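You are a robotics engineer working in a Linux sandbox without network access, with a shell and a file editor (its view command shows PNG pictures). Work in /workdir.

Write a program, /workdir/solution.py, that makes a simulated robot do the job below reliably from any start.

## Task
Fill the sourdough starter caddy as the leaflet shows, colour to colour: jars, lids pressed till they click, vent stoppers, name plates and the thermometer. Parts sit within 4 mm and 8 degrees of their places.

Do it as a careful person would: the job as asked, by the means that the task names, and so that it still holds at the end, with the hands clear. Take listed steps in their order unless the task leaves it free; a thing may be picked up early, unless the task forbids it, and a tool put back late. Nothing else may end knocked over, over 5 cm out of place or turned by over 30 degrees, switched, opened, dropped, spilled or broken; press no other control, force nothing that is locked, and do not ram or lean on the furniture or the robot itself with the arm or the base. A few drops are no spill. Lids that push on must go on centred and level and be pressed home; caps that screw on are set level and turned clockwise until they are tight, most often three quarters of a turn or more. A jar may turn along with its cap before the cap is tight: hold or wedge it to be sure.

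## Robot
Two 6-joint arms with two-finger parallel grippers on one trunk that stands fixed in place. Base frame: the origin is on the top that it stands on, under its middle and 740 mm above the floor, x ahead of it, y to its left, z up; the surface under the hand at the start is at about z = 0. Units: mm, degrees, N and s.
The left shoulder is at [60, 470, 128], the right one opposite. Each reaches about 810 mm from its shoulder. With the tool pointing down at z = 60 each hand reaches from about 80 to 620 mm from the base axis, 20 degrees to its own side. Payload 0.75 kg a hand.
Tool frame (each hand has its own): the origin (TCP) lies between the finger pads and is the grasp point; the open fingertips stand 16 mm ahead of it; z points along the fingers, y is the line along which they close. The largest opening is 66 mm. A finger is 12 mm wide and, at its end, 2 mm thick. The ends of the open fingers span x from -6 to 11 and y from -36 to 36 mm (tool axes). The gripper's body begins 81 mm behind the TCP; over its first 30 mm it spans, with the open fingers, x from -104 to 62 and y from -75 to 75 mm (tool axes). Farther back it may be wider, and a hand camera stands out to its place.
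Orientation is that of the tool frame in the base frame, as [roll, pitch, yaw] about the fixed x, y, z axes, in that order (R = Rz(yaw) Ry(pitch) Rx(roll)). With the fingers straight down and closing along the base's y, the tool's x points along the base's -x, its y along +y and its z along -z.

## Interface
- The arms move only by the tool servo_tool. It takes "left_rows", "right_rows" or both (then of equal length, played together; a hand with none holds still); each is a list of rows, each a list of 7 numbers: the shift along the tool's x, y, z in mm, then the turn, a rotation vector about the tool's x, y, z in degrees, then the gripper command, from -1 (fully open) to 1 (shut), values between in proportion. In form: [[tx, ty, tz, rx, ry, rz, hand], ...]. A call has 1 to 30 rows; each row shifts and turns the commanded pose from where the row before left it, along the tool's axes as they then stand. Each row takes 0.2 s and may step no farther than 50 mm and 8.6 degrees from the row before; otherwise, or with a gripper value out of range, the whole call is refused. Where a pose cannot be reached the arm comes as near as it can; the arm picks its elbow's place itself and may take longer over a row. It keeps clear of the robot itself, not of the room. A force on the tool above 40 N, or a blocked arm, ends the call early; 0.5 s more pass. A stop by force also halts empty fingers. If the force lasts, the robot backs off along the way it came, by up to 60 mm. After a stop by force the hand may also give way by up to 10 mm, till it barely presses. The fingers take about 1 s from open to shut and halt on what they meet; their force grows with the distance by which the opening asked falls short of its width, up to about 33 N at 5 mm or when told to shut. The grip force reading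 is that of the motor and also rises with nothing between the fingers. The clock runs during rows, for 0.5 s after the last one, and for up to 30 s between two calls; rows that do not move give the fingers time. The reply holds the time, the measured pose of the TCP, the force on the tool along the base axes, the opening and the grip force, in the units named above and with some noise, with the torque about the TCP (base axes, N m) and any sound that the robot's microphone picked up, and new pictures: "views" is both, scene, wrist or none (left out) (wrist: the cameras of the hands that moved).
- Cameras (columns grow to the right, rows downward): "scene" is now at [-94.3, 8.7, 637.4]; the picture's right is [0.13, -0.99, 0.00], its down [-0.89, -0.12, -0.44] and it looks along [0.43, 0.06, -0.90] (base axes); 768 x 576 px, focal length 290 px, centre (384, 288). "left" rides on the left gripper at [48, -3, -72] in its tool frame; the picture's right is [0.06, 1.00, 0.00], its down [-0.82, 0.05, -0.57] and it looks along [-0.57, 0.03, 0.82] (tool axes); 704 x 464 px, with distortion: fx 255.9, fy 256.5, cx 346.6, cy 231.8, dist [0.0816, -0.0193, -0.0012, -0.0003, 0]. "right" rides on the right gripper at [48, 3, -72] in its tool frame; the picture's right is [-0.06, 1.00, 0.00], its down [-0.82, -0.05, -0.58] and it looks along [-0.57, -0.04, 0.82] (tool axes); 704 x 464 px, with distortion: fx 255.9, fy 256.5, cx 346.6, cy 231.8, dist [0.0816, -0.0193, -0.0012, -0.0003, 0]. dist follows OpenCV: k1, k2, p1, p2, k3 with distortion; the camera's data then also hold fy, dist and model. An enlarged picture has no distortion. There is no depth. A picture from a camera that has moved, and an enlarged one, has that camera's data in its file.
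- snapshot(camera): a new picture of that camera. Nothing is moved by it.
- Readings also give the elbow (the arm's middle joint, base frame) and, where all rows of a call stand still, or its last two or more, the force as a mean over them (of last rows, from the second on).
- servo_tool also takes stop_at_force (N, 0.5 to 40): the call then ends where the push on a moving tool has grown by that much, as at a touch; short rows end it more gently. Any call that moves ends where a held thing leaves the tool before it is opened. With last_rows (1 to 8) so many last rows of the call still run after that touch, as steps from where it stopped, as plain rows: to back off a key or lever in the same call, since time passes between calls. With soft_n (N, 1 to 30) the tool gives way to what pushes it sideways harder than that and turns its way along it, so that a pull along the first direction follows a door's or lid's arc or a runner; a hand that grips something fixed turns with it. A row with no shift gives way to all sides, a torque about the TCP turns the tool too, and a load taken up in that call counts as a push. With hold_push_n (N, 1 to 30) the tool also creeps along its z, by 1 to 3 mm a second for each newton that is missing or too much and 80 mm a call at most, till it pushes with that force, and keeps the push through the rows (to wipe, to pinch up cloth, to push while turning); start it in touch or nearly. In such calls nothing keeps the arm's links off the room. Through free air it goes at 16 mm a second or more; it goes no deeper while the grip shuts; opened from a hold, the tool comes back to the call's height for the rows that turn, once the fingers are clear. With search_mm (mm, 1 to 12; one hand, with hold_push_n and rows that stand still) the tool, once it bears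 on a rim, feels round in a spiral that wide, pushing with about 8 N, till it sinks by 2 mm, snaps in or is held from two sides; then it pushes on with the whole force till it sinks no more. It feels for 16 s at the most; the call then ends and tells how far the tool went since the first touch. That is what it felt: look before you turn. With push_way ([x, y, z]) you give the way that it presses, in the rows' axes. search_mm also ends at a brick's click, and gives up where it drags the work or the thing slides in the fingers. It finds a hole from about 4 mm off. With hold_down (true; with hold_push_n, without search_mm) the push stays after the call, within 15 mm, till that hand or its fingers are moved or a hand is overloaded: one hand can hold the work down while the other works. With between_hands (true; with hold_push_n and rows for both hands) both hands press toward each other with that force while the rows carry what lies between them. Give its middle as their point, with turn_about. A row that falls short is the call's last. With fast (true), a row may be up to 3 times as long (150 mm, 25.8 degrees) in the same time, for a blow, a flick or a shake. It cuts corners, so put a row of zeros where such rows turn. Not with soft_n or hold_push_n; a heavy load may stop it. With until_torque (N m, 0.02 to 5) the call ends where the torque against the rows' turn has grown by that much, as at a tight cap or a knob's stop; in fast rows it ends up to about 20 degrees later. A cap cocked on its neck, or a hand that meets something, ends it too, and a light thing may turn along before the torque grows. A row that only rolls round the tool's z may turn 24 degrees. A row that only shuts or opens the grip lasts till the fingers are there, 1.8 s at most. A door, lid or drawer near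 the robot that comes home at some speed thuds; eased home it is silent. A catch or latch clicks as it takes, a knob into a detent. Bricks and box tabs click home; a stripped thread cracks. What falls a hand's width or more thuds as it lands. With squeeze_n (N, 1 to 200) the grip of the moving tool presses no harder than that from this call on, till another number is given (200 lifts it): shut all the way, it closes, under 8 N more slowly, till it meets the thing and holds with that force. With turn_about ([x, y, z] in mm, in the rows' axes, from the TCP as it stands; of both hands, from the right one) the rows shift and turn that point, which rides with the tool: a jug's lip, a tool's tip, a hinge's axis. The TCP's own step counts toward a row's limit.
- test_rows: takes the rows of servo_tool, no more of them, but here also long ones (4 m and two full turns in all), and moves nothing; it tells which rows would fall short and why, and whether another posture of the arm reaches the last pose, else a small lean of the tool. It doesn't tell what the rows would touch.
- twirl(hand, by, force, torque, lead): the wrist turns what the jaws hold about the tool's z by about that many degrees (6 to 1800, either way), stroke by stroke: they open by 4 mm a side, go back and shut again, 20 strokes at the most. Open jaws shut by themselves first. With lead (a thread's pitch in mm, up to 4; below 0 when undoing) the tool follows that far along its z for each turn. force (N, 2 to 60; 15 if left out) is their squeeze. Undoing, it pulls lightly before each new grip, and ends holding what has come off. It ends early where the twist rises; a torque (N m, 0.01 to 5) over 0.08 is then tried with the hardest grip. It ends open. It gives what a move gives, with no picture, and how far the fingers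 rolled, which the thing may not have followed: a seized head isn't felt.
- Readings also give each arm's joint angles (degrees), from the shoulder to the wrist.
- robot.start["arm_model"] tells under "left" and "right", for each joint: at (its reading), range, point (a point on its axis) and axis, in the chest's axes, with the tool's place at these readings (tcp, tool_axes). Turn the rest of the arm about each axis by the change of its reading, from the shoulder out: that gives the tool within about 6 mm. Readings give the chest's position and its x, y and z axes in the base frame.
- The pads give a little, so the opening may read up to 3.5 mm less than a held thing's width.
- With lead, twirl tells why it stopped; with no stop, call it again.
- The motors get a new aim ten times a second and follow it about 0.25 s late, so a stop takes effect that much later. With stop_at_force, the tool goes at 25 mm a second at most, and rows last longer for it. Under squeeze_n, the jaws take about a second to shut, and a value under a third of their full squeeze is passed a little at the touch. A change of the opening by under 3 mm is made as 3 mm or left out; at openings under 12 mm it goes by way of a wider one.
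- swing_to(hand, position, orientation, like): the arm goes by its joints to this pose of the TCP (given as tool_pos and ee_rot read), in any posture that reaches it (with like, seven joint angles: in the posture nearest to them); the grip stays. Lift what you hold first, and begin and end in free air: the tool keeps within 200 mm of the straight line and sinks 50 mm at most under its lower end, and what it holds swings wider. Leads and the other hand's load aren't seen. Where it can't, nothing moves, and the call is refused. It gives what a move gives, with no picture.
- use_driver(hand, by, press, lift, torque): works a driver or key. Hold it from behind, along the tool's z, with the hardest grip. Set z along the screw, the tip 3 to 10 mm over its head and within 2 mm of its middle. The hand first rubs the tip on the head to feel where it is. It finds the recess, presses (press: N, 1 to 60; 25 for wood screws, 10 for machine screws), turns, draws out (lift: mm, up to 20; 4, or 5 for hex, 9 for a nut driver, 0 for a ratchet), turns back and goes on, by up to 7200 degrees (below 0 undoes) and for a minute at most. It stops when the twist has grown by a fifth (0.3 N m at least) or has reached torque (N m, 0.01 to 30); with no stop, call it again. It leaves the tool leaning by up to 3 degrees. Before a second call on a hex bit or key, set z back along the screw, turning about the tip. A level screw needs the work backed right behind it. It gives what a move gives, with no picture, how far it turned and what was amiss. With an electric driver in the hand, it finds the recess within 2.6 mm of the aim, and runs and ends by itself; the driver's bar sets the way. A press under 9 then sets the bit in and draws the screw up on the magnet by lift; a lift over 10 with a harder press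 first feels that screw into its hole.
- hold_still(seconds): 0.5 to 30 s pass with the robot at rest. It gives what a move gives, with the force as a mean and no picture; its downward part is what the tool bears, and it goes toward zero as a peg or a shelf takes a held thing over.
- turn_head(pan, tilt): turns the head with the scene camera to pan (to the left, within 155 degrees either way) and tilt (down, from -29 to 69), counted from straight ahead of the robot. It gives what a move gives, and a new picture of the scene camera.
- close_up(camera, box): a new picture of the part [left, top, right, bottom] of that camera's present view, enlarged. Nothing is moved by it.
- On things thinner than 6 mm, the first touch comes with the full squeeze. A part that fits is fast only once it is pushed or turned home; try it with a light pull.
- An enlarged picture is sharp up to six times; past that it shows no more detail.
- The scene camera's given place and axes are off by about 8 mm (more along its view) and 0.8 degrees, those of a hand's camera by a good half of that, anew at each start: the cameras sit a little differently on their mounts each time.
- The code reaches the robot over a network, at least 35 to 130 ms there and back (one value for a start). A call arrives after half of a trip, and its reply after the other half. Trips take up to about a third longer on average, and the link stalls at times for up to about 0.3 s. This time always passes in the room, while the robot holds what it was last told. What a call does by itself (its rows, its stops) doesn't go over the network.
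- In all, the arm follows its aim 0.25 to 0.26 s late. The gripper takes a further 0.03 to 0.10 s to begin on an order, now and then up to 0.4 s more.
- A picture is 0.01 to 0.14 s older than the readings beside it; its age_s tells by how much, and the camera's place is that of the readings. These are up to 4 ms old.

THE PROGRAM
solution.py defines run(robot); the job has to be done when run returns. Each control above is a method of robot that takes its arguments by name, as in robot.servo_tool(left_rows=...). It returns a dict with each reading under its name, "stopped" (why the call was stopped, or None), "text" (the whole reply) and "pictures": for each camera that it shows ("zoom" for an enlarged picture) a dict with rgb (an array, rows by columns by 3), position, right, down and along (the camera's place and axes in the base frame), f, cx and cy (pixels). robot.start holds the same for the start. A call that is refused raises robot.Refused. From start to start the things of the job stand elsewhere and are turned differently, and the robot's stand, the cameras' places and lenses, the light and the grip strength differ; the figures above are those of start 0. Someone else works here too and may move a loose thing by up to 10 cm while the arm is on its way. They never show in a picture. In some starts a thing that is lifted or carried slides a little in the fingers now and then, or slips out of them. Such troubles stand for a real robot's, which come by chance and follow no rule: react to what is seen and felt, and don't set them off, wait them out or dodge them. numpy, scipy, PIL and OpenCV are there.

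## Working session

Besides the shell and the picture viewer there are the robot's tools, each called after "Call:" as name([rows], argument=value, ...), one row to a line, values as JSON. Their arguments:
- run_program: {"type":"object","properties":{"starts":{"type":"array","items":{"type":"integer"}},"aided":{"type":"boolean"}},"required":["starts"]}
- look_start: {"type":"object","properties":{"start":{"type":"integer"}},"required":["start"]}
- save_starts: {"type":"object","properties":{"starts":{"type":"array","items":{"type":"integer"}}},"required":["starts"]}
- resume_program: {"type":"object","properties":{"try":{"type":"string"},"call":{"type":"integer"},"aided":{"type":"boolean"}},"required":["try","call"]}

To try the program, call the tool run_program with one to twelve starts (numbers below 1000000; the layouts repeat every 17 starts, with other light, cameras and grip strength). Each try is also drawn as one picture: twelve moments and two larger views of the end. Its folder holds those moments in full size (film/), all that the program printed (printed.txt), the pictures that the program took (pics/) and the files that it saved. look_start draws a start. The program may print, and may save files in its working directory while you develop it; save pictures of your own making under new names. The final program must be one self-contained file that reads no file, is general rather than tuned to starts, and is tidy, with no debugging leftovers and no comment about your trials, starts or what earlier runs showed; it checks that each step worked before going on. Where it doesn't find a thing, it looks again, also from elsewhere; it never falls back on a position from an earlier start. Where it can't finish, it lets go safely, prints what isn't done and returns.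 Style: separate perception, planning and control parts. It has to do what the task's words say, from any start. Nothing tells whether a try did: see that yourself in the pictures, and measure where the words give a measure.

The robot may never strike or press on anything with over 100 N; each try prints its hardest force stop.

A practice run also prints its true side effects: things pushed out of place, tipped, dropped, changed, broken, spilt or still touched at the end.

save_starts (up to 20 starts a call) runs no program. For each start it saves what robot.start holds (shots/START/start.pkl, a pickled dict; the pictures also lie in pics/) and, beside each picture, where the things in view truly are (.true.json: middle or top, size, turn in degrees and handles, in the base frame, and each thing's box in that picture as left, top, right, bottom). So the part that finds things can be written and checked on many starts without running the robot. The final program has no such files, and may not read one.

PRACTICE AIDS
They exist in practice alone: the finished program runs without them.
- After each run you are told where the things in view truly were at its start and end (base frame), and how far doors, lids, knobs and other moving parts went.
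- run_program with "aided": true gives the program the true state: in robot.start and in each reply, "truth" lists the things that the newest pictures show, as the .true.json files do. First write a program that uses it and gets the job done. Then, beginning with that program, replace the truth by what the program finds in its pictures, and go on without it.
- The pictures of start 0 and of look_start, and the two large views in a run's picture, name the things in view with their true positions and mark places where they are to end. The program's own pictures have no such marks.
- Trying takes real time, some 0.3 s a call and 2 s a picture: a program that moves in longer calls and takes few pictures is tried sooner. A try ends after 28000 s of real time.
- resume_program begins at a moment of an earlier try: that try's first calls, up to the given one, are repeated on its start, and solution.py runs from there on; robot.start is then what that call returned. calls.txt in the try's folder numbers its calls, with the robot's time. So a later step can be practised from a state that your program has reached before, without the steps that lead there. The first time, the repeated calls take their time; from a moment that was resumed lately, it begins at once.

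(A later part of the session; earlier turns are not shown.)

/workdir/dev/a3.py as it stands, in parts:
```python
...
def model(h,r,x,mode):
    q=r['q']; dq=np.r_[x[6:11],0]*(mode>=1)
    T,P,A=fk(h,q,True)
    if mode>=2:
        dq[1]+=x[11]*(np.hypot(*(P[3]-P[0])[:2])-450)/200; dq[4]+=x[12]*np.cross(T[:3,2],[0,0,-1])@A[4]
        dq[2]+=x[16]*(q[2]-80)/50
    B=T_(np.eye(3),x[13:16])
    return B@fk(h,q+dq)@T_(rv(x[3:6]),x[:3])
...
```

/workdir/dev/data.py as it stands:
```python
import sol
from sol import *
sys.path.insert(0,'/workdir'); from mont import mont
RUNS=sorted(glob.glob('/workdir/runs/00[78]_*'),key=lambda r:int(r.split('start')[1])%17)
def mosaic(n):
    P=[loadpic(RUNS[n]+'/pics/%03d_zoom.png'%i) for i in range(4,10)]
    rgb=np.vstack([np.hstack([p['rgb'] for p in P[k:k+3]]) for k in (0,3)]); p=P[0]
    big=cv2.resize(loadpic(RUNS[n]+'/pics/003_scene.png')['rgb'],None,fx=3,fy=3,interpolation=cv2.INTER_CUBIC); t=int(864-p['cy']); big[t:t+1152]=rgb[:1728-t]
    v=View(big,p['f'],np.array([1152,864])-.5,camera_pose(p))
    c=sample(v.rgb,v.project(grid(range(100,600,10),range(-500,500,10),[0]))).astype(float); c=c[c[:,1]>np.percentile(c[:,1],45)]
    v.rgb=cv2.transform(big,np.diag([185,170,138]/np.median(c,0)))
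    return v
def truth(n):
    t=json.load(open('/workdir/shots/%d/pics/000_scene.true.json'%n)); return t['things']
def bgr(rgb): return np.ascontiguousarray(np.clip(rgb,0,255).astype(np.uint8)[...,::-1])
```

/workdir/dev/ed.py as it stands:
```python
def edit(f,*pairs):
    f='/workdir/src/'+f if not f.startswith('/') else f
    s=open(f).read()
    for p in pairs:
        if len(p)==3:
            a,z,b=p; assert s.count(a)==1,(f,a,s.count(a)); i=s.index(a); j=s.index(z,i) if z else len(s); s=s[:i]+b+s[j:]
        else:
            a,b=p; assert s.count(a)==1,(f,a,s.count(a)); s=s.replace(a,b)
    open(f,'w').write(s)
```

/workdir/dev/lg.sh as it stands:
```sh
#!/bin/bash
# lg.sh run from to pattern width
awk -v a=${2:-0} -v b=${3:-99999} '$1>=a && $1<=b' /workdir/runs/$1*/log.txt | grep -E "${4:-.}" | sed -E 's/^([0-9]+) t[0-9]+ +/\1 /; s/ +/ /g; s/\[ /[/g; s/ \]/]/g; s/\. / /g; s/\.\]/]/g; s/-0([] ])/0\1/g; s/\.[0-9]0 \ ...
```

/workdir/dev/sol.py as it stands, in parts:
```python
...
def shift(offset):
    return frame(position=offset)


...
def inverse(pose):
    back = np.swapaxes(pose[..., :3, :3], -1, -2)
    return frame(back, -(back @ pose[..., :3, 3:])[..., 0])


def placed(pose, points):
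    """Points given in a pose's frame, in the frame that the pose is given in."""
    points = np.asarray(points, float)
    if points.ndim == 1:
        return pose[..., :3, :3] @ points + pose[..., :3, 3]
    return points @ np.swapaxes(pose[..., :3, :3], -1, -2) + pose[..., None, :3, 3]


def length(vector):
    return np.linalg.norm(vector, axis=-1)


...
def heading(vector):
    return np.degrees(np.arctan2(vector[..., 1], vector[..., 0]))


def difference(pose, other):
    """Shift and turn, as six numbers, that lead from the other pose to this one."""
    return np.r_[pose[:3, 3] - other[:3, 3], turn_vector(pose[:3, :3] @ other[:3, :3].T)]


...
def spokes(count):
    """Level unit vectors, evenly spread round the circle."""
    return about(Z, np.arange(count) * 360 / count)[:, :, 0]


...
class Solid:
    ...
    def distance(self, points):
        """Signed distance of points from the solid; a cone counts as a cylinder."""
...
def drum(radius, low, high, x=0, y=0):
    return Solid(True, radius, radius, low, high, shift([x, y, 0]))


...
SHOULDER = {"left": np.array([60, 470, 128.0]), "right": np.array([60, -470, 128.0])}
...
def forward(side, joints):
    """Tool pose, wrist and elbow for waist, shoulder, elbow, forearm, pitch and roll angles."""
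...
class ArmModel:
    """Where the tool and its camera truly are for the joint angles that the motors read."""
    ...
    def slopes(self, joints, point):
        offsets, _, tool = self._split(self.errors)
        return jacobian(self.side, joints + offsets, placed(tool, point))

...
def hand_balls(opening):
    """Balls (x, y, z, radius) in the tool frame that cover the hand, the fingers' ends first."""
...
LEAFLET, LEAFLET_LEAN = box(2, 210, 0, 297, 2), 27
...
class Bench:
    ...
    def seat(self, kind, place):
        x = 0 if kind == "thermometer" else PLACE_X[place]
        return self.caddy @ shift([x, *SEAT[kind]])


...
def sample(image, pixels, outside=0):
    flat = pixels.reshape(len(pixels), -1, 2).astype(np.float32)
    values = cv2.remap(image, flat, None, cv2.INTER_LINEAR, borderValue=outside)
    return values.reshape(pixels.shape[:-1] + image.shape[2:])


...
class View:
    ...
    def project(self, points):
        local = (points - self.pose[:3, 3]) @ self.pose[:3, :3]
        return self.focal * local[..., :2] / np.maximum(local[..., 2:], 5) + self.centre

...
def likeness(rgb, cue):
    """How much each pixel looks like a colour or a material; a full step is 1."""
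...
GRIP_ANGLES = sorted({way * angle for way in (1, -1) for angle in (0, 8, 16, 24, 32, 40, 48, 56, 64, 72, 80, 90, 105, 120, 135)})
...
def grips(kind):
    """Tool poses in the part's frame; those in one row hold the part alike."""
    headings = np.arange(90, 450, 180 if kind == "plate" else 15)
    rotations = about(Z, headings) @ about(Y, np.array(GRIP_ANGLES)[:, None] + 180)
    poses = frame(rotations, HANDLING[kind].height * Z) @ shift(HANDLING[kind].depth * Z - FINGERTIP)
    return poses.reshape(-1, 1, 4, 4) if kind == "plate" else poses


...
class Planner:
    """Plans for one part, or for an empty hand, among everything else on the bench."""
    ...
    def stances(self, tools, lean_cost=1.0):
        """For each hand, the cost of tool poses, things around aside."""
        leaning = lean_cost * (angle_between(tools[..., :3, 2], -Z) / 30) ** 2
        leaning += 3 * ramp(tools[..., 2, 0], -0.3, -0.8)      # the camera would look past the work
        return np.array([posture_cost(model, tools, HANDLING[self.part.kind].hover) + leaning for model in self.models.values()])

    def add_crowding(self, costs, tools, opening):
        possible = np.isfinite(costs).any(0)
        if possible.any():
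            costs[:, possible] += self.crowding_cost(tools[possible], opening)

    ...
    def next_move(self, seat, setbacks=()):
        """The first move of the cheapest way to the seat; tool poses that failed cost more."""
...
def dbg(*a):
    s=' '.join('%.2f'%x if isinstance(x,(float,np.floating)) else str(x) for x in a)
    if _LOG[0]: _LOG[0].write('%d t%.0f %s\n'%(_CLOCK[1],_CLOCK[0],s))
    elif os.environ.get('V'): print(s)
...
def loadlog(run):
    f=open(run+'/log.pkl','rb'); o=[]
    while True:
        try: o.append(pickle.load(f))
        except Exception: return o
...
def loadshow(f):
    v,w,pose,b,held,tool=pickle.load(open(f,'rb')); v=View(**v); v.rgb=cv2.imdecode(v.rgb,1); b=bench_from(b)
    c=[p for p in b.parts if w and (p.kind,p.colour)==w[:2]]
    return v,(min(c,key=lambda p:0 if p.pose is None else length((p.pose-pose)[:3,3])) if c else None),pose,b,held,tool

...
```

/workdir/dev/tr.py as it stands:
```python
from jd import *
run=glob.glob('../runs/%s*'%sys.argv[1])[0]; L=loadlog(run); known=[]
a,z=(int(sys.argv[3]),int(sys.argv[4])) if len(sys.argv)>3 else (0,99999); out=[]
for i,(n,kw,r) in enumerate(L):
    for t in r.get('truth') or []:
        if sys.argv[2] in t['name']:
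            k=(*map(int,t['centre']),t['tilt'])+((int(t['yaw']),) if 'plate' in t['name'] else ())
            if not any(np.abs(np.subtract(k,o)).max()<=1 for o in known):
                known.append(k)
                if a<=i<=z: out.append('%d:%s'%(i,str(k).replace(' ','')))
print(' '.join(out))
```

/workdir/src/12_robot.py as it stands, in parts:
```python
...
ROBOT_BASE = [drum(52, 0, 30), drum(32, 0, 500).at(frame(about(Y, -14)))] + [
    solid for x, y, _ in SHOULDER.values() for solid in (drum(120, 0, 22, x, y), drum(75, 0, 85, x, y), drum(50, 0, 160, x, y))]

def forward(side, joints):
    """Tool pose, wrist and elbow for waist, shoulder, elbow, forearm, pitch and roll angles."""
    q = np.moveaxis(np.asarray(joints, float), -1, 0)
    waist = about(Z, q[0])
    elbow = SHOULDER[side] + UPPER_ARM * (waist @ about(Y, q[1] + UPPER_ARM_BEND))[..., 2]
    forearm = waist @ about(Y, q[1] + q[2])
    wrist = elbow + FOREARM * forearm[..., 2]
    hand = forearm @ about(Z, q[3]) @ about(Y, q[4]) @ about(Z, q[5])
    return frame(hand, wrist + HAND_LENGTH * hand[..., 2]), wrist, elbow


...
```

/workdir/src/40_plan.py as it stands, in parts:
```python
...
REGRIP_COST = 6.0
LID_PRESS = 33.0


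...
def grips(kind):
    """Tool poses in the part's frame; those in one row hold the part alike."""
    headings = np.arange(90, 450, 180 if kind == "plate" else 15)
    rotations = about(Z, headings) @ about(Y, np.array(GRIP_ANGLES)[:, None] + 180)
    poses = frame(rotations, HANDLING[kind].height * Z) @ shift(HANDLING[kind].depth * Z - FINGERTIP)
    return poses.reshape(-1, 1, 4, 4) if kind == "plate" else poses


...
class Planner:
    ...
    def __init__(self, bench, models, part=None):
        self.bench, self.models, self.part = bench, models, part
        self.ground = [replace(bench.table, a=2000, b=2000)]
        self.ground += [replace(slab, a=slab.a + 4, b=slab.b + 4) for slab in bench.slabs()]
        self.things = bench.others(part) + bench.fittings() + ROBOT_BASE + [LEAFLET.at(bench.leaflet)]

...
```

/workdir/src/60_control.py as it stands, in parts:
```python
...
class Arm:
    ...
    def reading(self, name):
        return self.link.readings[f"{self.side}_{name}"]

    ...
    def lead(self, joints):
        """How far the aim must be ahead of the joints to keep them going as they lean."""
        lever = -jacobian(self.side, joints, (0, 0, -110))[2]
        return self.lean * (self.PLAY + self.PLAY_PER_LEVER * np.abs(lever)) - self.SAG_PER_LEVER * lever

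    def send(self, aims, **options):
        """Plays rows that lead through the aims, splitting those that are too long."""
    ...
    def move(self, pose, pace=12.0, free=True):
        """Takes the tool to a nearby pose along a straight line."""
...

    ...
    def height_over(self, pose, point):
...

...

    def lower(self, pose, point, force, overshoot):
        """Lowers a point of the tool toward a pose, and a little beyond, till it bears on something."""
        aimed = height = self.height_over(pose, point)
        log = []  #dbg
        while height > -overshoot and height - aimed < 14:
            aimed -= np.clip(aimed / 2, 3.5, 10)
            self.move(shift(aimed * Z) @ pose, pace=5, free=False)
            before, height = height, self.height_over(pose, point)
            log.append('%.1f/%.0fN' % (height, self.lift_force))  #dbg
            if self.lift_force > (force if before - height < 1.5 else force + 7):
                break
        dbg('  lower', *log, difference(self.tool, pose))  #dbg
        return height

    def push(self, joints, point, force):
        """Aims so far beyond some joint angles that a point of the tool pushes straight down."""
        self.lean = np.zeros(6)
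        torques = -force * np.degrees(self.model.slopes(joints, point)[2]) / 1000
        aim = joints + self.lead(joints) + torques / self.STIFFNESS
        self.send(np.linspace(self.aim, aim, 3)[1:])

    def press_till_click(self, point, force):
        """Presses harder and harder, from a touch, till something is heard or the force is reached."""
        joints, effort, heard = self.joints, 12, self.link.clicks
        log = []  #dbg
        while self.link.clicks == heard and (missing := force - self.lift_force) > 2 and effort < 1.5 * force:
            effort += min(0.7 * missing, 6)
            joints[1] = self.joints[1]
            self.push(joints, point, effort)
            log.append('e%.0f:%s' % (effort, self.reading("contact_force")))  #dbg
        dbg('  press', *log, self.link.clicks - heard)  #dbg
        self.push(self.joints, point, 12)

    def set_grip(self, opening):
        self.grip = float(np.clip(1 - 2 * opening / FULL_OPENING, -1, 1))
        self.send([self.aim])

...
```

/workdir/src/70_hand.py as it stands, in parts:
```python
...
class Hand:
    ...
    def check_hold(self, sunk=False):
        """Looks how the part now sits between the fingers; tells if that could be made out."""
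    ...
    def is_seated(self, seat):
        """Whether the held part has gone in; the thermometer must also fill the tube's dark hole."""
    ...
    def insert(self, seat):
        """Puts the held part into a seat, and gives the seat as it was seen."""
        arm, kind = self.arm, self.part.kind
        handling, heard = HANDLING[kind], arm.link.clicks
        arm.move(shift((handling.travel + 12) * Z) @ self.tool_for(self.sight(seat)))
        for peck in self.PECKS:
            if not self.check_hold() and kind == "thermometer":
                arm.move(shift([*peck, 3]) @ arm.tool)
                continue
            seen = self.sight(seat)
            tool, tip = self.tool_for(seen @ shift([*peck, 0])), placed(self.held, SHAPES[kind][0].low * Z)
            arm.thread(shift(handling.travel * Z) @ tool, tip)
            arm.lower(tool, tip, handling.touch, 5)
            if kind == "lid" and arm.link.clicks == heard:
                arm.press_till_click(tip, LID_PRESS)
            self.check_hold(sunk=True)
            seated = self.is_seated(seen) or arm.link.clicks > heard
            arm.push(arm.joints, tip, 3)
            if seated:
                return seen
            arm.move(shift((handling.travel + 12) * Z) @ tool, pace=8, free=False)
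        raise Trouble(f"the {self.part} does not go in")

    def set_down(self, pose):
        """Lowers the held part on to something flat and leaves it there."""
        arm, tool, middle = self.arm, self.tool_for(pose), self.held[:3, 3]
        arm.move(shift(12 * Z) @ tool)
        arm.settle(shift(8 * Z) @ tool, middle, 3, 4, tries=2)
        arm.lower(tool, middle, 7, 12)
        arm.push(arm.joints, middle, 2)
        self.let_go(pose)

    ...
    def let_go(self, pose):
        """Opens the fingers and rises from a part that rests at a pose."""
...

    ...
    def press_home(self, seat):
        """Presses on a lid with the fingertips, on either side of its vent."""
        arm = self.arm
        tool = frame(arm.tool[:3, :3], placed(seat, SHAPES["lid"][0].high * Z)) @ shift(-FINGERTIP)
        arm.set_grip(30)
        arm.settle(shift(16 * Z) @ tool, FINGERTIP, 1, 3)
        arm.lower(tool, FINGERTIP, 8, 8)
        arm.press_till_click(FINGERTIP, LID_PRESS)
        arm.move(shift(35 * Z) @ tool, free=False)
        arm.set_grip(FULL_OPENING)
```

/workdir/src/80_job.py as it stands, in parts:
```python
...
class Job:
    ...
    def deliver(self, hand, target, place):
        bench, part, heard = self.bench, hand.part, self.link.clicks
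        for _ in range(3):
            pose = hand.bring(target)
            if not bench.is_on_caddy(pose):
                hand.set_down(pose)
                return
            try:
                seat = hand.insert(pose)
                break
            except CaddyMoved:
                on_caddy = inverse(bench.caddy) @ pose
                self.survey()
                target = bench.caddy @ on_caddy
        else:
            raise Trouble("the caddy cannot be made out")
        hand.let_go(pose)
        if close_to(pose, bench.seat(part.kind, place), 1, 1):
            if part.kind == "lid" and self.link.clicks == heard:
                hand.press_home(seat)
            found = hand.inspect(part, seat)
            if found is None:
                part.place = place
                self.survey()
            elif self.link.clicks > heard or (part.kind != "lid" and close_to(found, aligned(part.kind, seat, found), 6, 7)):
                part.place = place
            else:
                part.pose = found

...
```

```bash
cd /workdir/dev; cat > c2.py <<'E'
from data import *
D=pickle.load(open('../runs/021_start12/self.pkl','rb')); A=np.load('/tmp/A.npy'); B=hand_balls(66); m=A[:,0]==1
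P=np.array([placed(forward(s,q)[0],B[:,:3])-SHOULDER[s]*[1,1,0] for s,q,t in D])[m]; bad=A[m,1]==1; o=[]
for R1,H1,R2,H2,pad in itertools.product(range(60,125,5),range(40,150,10),range(30,100,10),(130,160,190),(0,10,20,30)):
    g=(np.minimum(drum(R1,0,H1).distance(P),drum(R2,0,H2).distance(P))-B[:,3]).min(1)-pad
    o.append((3*(bad&(g>0)).sum()+(~bad&(g<0)).sum(),(bad&(g>0)).sum(),round(g[bad].max()),round(g[~bad].min()),R1,H1,R2,H2,pad))
for r in sorted(o)[:4]+sorted(x for x in o if x[-1]==0)[:3]: print(*r)
for q in ([-10.,-33,159,5,52,4],[-56.,-29,160,29,37,103]):
    p=placed(forward('left',q)[0],B[:,:3])-SHOULDER['left']*[1,1,0]; k=(length(p[:,:2])-B[:,3]).argmin(); print(k,length(p[k,:2])-B[k,3],p[k,2])
E
python3 c2.py
```

```text
47 0 0 -18 105 80 30 160 10
49 0 -1 -18 105 80 30 190 10
49 1 9 -18 105 80 30 130 10
50 0 -1 -24 105 80 40 160 10
51 5 2 -15 110 90 30 190 0
51 6 9 -15 110 90 30 130 0
52 6 9 -15 110 90 30 160 0
106 54.968215453466314 122.8780590626202
107 90.48553588366944 103.28457564550892
```

```bash
cd /workdir/dev; python3 - <<'E'
from ed import edit
edit('12_robot.py',('''

def forward(''','''KEEP_OUT = [drum(115, 0, 92, x, y) for x, y, _ in SHOULDER.values()]      # the arms refuse to go in there


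def forward('''))
edit('40_plan.py',('''+ ROBOT_BASE + [LEAFLET''','''+ ROBOT_BASE + KEEP_OUT + [LEAFLET'''))
E
cd ..; ./build.sh; cd dev; ./lg.sh 020_start108 1325 1366 'plan|put|TROUB|nearby|gripped|inspect|height' 150; python3 tr.py 020_start108 "barley name" | tr ' ' '\n' | tail -1; ./lg.sh 020_start104 1360 1384 'plan|put|TROUB|nearby|None|bench' 400 | sed -E 's/bench.* t/t/';  python3 tr.py 020_start104 "therm"; cat p1.py; time python3 p1.py
```

```text
1330 height [-1 -0.4 0.7 0.6 -0.3 0.1]
1334 inspect 0.86 66 [0.4 0.3 0 1 -0.5 -0.3] T[-0.3 -0.8 0.5] tilt 0/0
1334 plan yellow plate 11.49 [(1, [196.0, -82.0], 'L', 0)]
1339 nearby 1.06 [1.3 -1.6 0 0 0 0.3]
1344 gripped 50.90 33.10 7.60
1347 put 4.71 True
1360 height [-0.3 0.2 0.1 -0.1 0.2 0]
1364 inspect 0.91 71 [-0.4 0.3 -0.1 0.9 -0.2 -0.1] T[-0.2 -0.1 0] tilt 0/0
1364 plan blue plate inf []
1364 TROUBLE the blue plate cannot be reached
0:(213,210,28,0,-92)
1367 t(197,-464,11/83)
1367 plan thermometer 8.21 [(1, [311.0, 18.0], 'R', 80)]
1370 nearby 0.58 [-44 -63.7 -1.2 -23.8 5.2 103.9]
1370 TROUBLE the thermometer is not where it was
1383 None [('the', 0.7, [804.0, -571.0]), ('the', 0.68, [191.0, -454.0]), ('the', 0.62, [195.0, -463.0])]
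1383 t(804,-571,10/82)
1383 plan thermometer inf []
1383 TROUBLE the thermometer cannot be reached
0:(197,-467,10,82)
from data import *
B=pickle.load(open('benches.pkl','rb')); M={s:ArmModel(s,np.eye(4)) for s in SHOULDER}
out=[]; sol.dbg=lambda *a: out.append(a)
only=os.environ.get('K')
for n in map(int,sys.argv[1:]) if sys.argv[1:] else range(17):
    b=B[n]; o=[]; t0=time.time(); fails=0; top=[]
    for kind in STEPS:
        for i,p in enumerate([p for p in b.parts if p.kind==kind]):
            if not only or only==kind:
                pl=Planner(b,M,p); m=pl.next_move(b.seat(kind,i)); a=out[-1]
                if a[2]>10 or only: o.append('%s%d %.0f:%s'%(kind[0],i,a[2],'>'.join('%s%d'%x[2:] for x in a[3])))
                if m:
                    held=inverse(m.take)@p.pose; w=Planner(b,{m.side:M[m.side]},p).way_to_put(held,m.target); H=HANDLING[kind].hover
                    q=[M[m.side].joints(lifted(T,H)) for T in (m.take,w[1])]
                    if only: o.append(str(q[1].round()))
                    r=[pl.route(m.side,PARKED[m.side],q[0],66),pl.route(m.side,*q,HANDLING[kind].width,placed(held,surface(kind)))]
                    if any(x is None for x in r): o.append('NOROUTE %s%d %s'%(kind[0],i,[x is None for x in r]))
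            p.pose=b.seat(kind,i)
    print(n,'%.0fs'%(time.time()-t0),' | '.join(o))
0 4s j0 24:L-105>L40 | l0 13:R32 | l2 10:R24 | s1 13:R-24 | s2 12:R-24 | s3 12:R-24 | t0 17:R105>R80
1 4s l3 11:R24 | p0 12:L8 | p2 11:L0 | p3 22:L24>R-8 | t0 13:R64
2 3s l0 13:R32 | l1 10:R24 | s0 15:R40 | s1 12:R-24 | s2 11:R16 | p2 12:L8 | t0 15:R64
3 5s j2 15:L48 | l0 14:R16>L0 | l1 13:R8>L0 | s0 15:L40 | s1 17:R-16>L0 | s2 18:L64
4 7s l0 11:R24 | l3 15:R32 | s0 14:R-24 | s1 16:R56 | s2 27:R-105>L56 | p2 20:L0>R0 | p3 20:L0>R0
5 6s l0 12:R24 | l1 11:R24 | s0 14:R-24 | s1 39:R-135>R56 | s2 13:R-24 | s3 15:R40
6 5s j2 13:L40 | l2 12:R24 | p0 20:L0>R-8 | p1 11:L0 | p2 15:L8 | p3 20:L0>R-8 | t0 14:R72
7 5s p0 20:L0>R-8 | p1 20:L0>R-8 | p2 20:L0>R-8 | p3 20:L0>R-8
8 5s j3 19:L48>R0 | l0 11:R24 | s0 14:R-24 | p2 13:L0 | p3 20:L0>R0
9 7s l0 12:R24 | l1 11:L24 | l2 14:R8>L0 | l3 13:R0>L0 | s0 15:R-32 | s2 15:R40 | p0 22:L16>R-16 | p2 21:L16>L0 | t0 14:R90>L80
10 5s j0 17:L56 | j1 16:L56 | j3 11:L32 | p0 13:L48 | p1 14:L-24 | p2 11:L-16 | t0 19:R105>R80
11 4s j1 15:L48 | l0 13:R0>L0 | l1 13:R8>L0 | s0 12:L-24 | s2 15:R-32 | s3 15:L40
12 6s j3 16:L56 | l0 14:R16>L0 | s0 17:R0>L0 | s1 17:R0>L0 | s2 13:R-24 | s3 16:R56 | p0 13:L8 | p2 10:L0 | t0 10:R72
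13 5s j2 12:L0>R0 | p1 14:L48 | p2 20:L0>R0 | p3 20:L0>R0
14 3s l0 12:L24 | s0 14:R-24 | s3 16:R64
15 4s l0 11:R24 | s0 12:R-24 | p3 20:L0>R0
16 5s j0 14:L56 | j1 16:L48 | j3 12:L-8>R0 | l0 12:L-24 | s0 15:R40 | s1 10:R-16 | p3 20:L0>R0
real	1m21.641s
user	1m14.341s
sys	0m7.447s
```

```bash
cd /workdir/dev; cat > p2.py <<'E'
from data import *
v,part,pose,b,held,tool=loadshow('../runs/020_start108/o/1364_done.pkl'); M={s:ArmModel(s,np.eye(4)) for s in SHOULDER}
p=[p for p in b.parts if str(p)=='blue plate'][0]; print(placed(inverse(b.caddy),p.pose[:3,3]),heading(b.caddy[:3,0]))
pl=Planner(b,M,p); sol.dbg=print; pl.next_move(b.seat('plate',3))
for name,P,op in (('take',p.pose,66),('put',b.seat('plate',3),60)):
    T=P@grips('plate'); c=pl.stances(T); c0=c.copy(); pl.add_crowding(c,T,op)
    print(name,' '.join('%s%d%s:%.0f/%.0f'%('LR'[h],GRIP_ANGLES[g//2],'ab'[g%2],c0[h,g,0],c[h,g,0]) for h in (0,1) for g in range(len(T)) if np.isfinite(c0[h,g,0]) and abs(GRIP_ANGLES[g//2])<60))
E
python3 p2.py; grep errors ../runs/020_start108/log.txt | cut -c1-120; cd ..;  python3 - <<'E'
import glob,cv2
f=sorted(glob.glob('runs/020_start108/film/*')); print(f[-3:]); im=cv2.imread('runs/020_start108/film.png'); h,w=im.shape[:2]; print(h,w); cv2.imwrite('v/a.png',cv2.resize(im[int(h*.6):],None,fx=.7,fy=.7,interpolation=cv2.INTER_AREA))
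E
```

```text
[-59.2 238.9  28. ] -7.215950757723485
plan blue plate inf []
take L-56a:7/9 L-56b:7/8 L-48a:5/7 L-48b:6/7 L-40a:4/6 L-40b:4/6 L-32a:3/4 L-32b:3/4 L-24a:1/3 L-24b:1/3 L-16a:0/2 L-16b:0/2 L-8a:0/1 L-8b:0/2 L0a:0/1 L0b:0/1 L8a:0/1 L8b:0/1 L16a:0/2 L16b:0/2 L24a:1/2 L24b:1/2 L32a:1/3 L32b:1/3 L40a:2/3 L40b:2/3 L48a:3/6 L48b:3/4 L56a:3/inf L56b:3/inf
put L-56b:7/inf L-48b:5/inf L-40b:4/inf L-32b:3/inf L24a:4/inf L32a:2/inf L40a:2/inf L48a:3/inf L56a:4/inf R-56a:7/inf R-48a:5/inf R-40a:4/inf R-32a:3/inf R-32b:6/inf R-24a:1/inf R-24b:2/inf R-16a:0/inf R-16b:1/inf R-8a:0/inf R-8b:0/inf R0a:0/inf R0b:0/inf R8a:0/inf R8b:0/inf R16a:0/inf R16b:0/inf R24a:1/inf R24b:1/inf R32b:1/inf R40b:2/inf R48b:3/inf R56b:4/inf
36 t60 errors [-0.2  0.  -0.2 -1.6 -1.3 -1.3 -0.3  0.7  0.1  0.3 -0.9  0.1  0.  -2.4] [0.2 0.6 0.5 0.8 0.5 0.3 0.3 0.1]
70 t102 errors [ 0.1 -0.4  0.7 -2.1  2.2  2.9 -2.   0.4 -1.1  1.5 -1.5 -0.   0.1 -0.9] [0.2 0.4 0.4 0.4 0.9 0.4 0.2 0.2]
['runs/020_start108/film/09_1434s.png', 'runs/020_start108/film/10_1522s.png', 'runs/020_start108/film/11_1592s.png']
1000 1280
```

View /workdir/v/a.png

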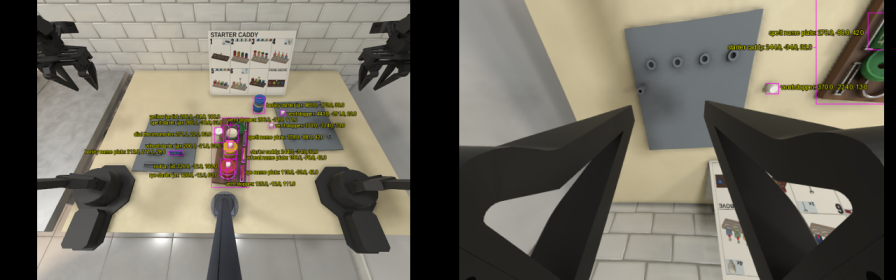

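```bash
cd /workdir/dev; python3 - <<'E'
from jd import *
for run in sorted(glob.glob('../runs/0*')):
    if not os.path.exists(run+'/log.pkl'): continue
    try: L=loadlog(run)
    except Exception as e: continue
    last=-9
    for i,(n,kw,r) in enumerate(L):
        if n=='servo_tool' and ('held thing' in str(r.get('stopped')) or 'thud' in str(r.get('heard'))):
            s=[k for k in kw if 'rows' in k][0].split('_')[0]
            if i>last+2: print(run[8:],i,s,r[s+'_tool_pos'],len(kw[s+'_rows']),str(r['stopped'])[:18],r.get('heard'),[x[2].get(s+'_width') for x in L[i-3:i+1]])
            last=i
E
python3 tr.py 020_start106 stopper 1180 1200
```

```text
Traceback (most recent call last):
  File "<stdin>", line 7, in <module>
ValueError: too many values to unpack (expected 3)
```

```bash
cd /workdir/dev; cat > sl.py <<'E'
from jd import *
for run in sorted(glob.glob('../runs/%s*'%sys.argv[1])):
    if not os.path.exists(run+'/log.pkl'): continue
    L=loadlog(run); last=-9
    if not L or len(L[0])!=3: continue
    for i,(n,kw,r) in enumerate(L):
        if n=='servo_tool' and ('held thing' in str(r.get('stopped')) or 'thud' in str(r.get('heard'))):
            s=[k for k in kw if 'rows' in k][0].split('_')[0]
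            if i>last+2: print(run[8:],i,s,r[s+'_tool_pos'],len(kw[s+'_rows']),str(r['stopped'])[:18],r.get('heard'),[x[2].get(s+'_width') for x in L[i-3:i+1]])
            last=i
E
python3 sl.py 0; ls -d ../runs/0* | cut -c9-11 | uniq -c | tr -s ' \n' ' '; ./lg.sh 020_start106 1175 1200 . 130 | grep -vE "survey|bench|None"
```

```text
016_start100 759 right [299.6, -430.1, 318.7] 1 None thud [None, None, None, 33.6]
018_start900003 180 right [241.6, 22.1, 194.7] 7 None thud [None, 32.0, 41.9, 41.9]
018_start900003 234 right [176.2, 68.1, 26.2] 1 stopped in row 1 ( None [50.0, 50.0, 50.0, 16.2]
019_start900006 119 right [220.1, 195.4, 129.7] 1 None thud [32.1, None, 32.1, 42.1]
020_start102 748 left [223.2, 104.5, 165.0] 6 None thud [None, 16.5, 26.4, 26.4]
020_start104 747 right [425.2, 3.3, 41.3] 2 stopped in row 2 ( None [49.3, 49.3, 49.3, 0.0]
020_start104 751 right [295.9, -434.6, 323.7] 17 None thud, thud [0.0, 0.0, 0.0, 0.0]
020_start106 1194 right [271.6, -291.3, 109.5] 24 stopped in row 2 ( None [18.1, 17.8, None, 0.0]
020_start108 471 right [494.7, -486.5, 111.5] 7 stopped in row 7 ( None [65.7, 50.2, 50.2, 0.0]
 1 002 1 003 1 004 4 005 1 006 12 007 5 008 1 009 1 010 1 011 1 012 3 013 1 014 1 015 2 016 1 017 3 018 4 019 8 020 1 021 1182 plan stopper 12.91 [(1, [355.0, 78.0], 'R', 32)]
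1185 nearby 1.06 [1.7 -2.3 0.1 -0.3 -0.2 0]
1187 second look 0.87 [0 0 -0.3 -0.1 -0.1 -0.1] T[-172 239.7 10.1] tilt 0/0
1187 settle 0 [-0.1 0.6 -3.4] [0 0.3 0.2]
1189 settle 1 .. [0.4 -0.1 0] [-0.2 0 0.2]
1190 gripped 18.70 33.20 5.50
1193 in hand 0.77 72 [-2.7 -0.1 4.2 -0.1 9 -0.1] w 17.80 T[-172.4 236.4 52.6] tilt 9/0
1193 put 3.88 True
1194 TROUBLE stopped in row 2 (right hand): the held thing left the tool; the commanded pose is now the measured one
```

```bash
cd /workdir/dev; ./lg.sh 020_start108 455 505 'TASK|plan|hand|gripped|TROUB|put|second' 130; python3 tr.py 020_start108 "spelt starter" 455 500; python3 tr.py 020_start106 "stopper" 1150 1300; python3 - <<'E'
# sudden in-hand changes between consecutive looks without any contact between
import glob,re,numpy as np
for f in sorted(glob.glob('../runs/0[12]*/log.txt')):
    clean=False; o=[]
    for l in open(f):
        if 'TASK' in l: kind=l.split()[-2]
        if 'gripped' in l: clean=True
        if 'poised' in l or 'lower' in l: clean=False
        if 'in hand' in l and clean and '[' in l:
            d=np.array(re.findall(r'-?\d+\.?\d*',l.split('[')[1]),float)[:6]
            if (np.linalg.norm(d[:3])>2.5 and kind!='stopper') or abs(d[4])>6: o.append('%s %s %s'%(l.split()[0],kind[:3],d[[0,2,4]].tolist()))
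    if o: print(f[8:-8],'; '.join(o[:6]))
E
```

```text
460 TASK green jar 2
460 plan green jar 19.84 [(1, [282.0, -35.0], 'R', 56)]
465 second look 0.78 [-0.9 -0.3 1 0 0.1 0] T[-3.8 -2.7 1.3] tilt 90/90
469 gripped 50.20 32.60 3.20
471 TROUBLE stopped in row 7 (right hand): the held thing left the tool; the commanded pose is now the measured one
485 TASK green jar 2
485 plan green jar 6.02 [(1, [282.0, -35.0], 'R', 0)]
490 second look 0.86 [-0.1 -0.2 1.2 0 0 0.2] T[-3.3 -1.4 1.4] tilt 0/0
493 gripped 51.10 33.40 7.70
496 in hand 0.68 67 [0.7 0 -0.9 0 0 0] w 51.10 T[-3.1 -2 1.5] tilt 1/0
496 put 0.01 True
498 in hand 0.67 65 [0 -0.1 0 0.1 0.1 0] w 51.10 T[0.1 -0.9 1.5] tilt 0/1
501 in hand 0.57 56 [0 0 0 0 0.1 0] w 51.10 T[0.5 -1 1.4] tilt 0/1
470:(505,-453,45,90) 471:(515,-464,55,24) 472:(498,-459,49,0) 494:(497,-458,60,0) 495:(498,-459,117,0) 500:(284,-28,90,1)

016_start100 221 jar [-2.5, -0.6, -0.9]; 700 sto [1.3, -2.6, -9.9]
016_start103 1261 pla [2.6, 1.4, -4.5]; 1266 pla [0.7, 5.2, -0.0]; 1309 the [2.9, -0.2, -8.3]; 1312 the [2.4, 1.4, 2.1]; 1315 the [3.9, 3.9, 5.1]
018_start900002 98 the [0.9, -3.1, -1.0]; 100 the [2.5, 0.9, -1.2]; 103 the [1.8, -2.4, 0.1]
018_start900003 118 the [9.3, 3.0, 14.8]; 120 the [2.3, -2.4, 1.5]
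019_start900006 93 the [-3.4, 0.7, -0.7]; 95 the [2.6, -1.1, 0.5]; 98 the [0.1, -3.2, -2.5]
019_start900008 96 the [1.0, -6.2, -4.1]; 99 the [1.0, -4.0, -2.4]
019_start900014 120 the [-2.5, -2.2, 0.9]; 123 the [-0.1, -2.1, -2.2]; 142 the [2.0, -8.6, -5.7]
019_start900018 95 the [0.0, 0.8, 0.9]; 98 the [-0.0, -3.5, -3.0]; 112 the [-0.1, 3.2, 2.7]; 145 the [-0.4, -2.6, -2.5]; 147 the [0.1, 2.5, 2.3]; 178 the [-1.3, -2.8, -0.8]
020_start102 293 lid [-2.9, 0.6, -0.1]; 932 the [-3.5, 0.6, -1.3]; 953 the [-1.7, -2.6, -0.8]
020_start104 594 lid [-3.7, 1.6, 4.7]; 1158 sto [-1.0, 3.8, 7.0]; 1259 pla [-2.7, 0.9, 0.2]
020_start105 964 the [-0.2, -3.0, -1.8]
020_start106 459 sto [-0.1, -2.8, -10.2]; 681 sto [-4.1, -1.8, -7.3]; 1193 sto [-2.7, 4.2, 9.0]; 1383 pla [-2.0, -0.9, -7.1]; 1653 pla [-2.6, 1.5, 0.7]
020_start108 921 lid [-0.8, 2.9, -5.7]; 1450 the [-3.2, 1.1, -0.8]
020_start112 667 pla [-2.2, -1.3, -3.6]
020_start114 126 jar [-1.1, -4.4, 0.2]; 999 the [-1.7, -0.2, -0.5]
```

```bash
cd /workdir/dev; python3 - <<'E'
from ed import edit
edit('60_control.py',
('''    def lower(self''','''    def set_grip(''','''    def lower(self, pose, point, force, overshoot):
        """Lowers a point of the tool toward a pose, and a little beyond, till it bears on something."""
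        before, height = np.inf, self.height_over(pose, point)
        log = []  #dbg
        while -overshoot < height < before - 2:
            self.move(shift((height - np.clip(height / 2, 4.5, 10)) * Z) @ pose, pace=5, free=False)
            log.append('%.1f/%.0fN' % (self.height_over(pose, point), self.lift_force))  #dbg
            if self.height_over(pose, point) > height - 2:
                self.push(self.joints, point, force)
                log.append('p%.1f' % self.height_over(pose, point))  #dbg
            before, height = height, self.height_over(pose, point)
        dbg('  lower', *log, difference(self.tool, pose))  #dbg
        self.push(self.joints, point, 0)

    def push(self, joints, point, force):
        """Has a point of the tool push straight down; the shoulder drives, the other joints hold."""
        self.lean = np.eye(6)[1] * (force > 0)
        torques = -force * np.degrees(self.model.slopes(joints, point)[2]) / 1000
        self.send(np.linspace(self.aim, joints + self.lead(joints) + torques / self.STIFFNESS, 3)[1:])

    def press_till_click(self, point):
        """Presses harder and harder, from a touch, till something is heard or the force nears its limit."""
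        joints, heard = self.joints, self.link.clicks
        log = []  #dbg
        for force in (13, 18, 23, 27, 30, 33, 35, 37):
            joints[1] = self.joints[1]
            self.push(joints, point, force)
            log.append('e%.0f:%s' % (force, self.reading("contact_force")))  #dbg
            if self.link.clicks > heard or length(np.array(self.reading("contact_force"))) > 35:
                break
        dbg('  press', *log, self.link.clicks - heard)  #dbg
        self.push(self.joints, point, 0)

'''))
edit('40_plan.py',('''LID_PRESS = 33.0
''',''))
edit('70_hand.py',
('''            if kind == "lid" and arm.link.clicks == heard:''','''            arm.move(shift((handling.travel + 12) * Z) @ tool, pace=8''','''            self.check_hold(sunk=True)
            if arm.link.clicks > heard or self.is_seated(seen):
                return seen
'''),
('''        arm.push(arm.joints, middle, 2)
''',''),
('''FINGERTIP, LID_PRESS)''','''FINGERTIP)'''))
edit('80_job.py',('''        hand.let_go(pose)
''','''        if part.kind == "lid" and self.link.clicks == heard:
            hand.arm.press_till_click(hand.held[:3, 3])
        hand.let_go(pose)
'''))
E
cat > g1.py <<'E'
from data import *
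np.set_printoptions(precision=2)
for tag in ('done','near'):
  o=[]
  for f in sorted(glob.glob('../runs/020*/o/*_%s.pkl'%tag)):
    v,part,pose,b,held,tool=loadshow(f)
    if part.kind!='stopper': continue
    c=sample(v.rgb,v.project(placed(pose,np.r_[spokes(8)*3,spokes(16)*6]+12*Z))); l=np.log(c+8.); 
    o.append('%s:%.2f/%.2f'%(f.split('start')[1][:3]+f[-13:-9],likeness(c,'grey').mean(),np.percentile(np.abs(l[:,0]-l[:,1])+np.abs(l[:,1]-l[:,2]),75)))
  print(tag,len(o),' '.join(x for x in o if ':1.00' not in x))
E
cd ..; ./build.sh; cd dev; python3 g1.py; ./lg.sh 020_start106 740 840 'None' 200 | head -3
```

```text
done 26 1020453:0.23/1.27 1060480:0.37/1.12
near 51 1020608:0.00/0.32 1050603:0.99/0.16 1050637:0.89/0.17 1050662:0.99/0.16 1050691:0.73/0.19 1050758:0.78/0.19 1060483:0.34/1.06 1060668:0.36/0.23 1060671:0.99/0.14 1060757:0.00/0.29 1060793:0.00/0.34 1060839:0.00/0.29 1060875:0.00/0.29 1060911:0.00/0.32 1060947:0.00/0.28 1060984:0.00/0.28 1061021:0.00/0.32 1061057:0.00/0.34 1061093:0.00/0.33 1061119:0.00/0.33 1061185:0.56/0.04 1061274:0.00/0.34 1061290:0.00/0.32 1061306:0.00/0.28 1061322:0.00/0.31 1140467:0.31/0.23
744 None [('sto', 0.61, [283.0, -21.0]), ('sto', 0.6, [296.0, 63.0]), ('sto', 0.59, [279.0, -178.0])]
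754 None [('sto', 1.02, [458.0, 105.0]), ('sto', 0.67, [286.0, 98.0]), ('sto', 0.58, [279.0, -179.0])]
770 None [('sto', 0.65, [298.0, 64.0]), ('sto', 0.6, [284.0, 20.0]), ('sto', 0.6, [286.0, 99.0])]
```

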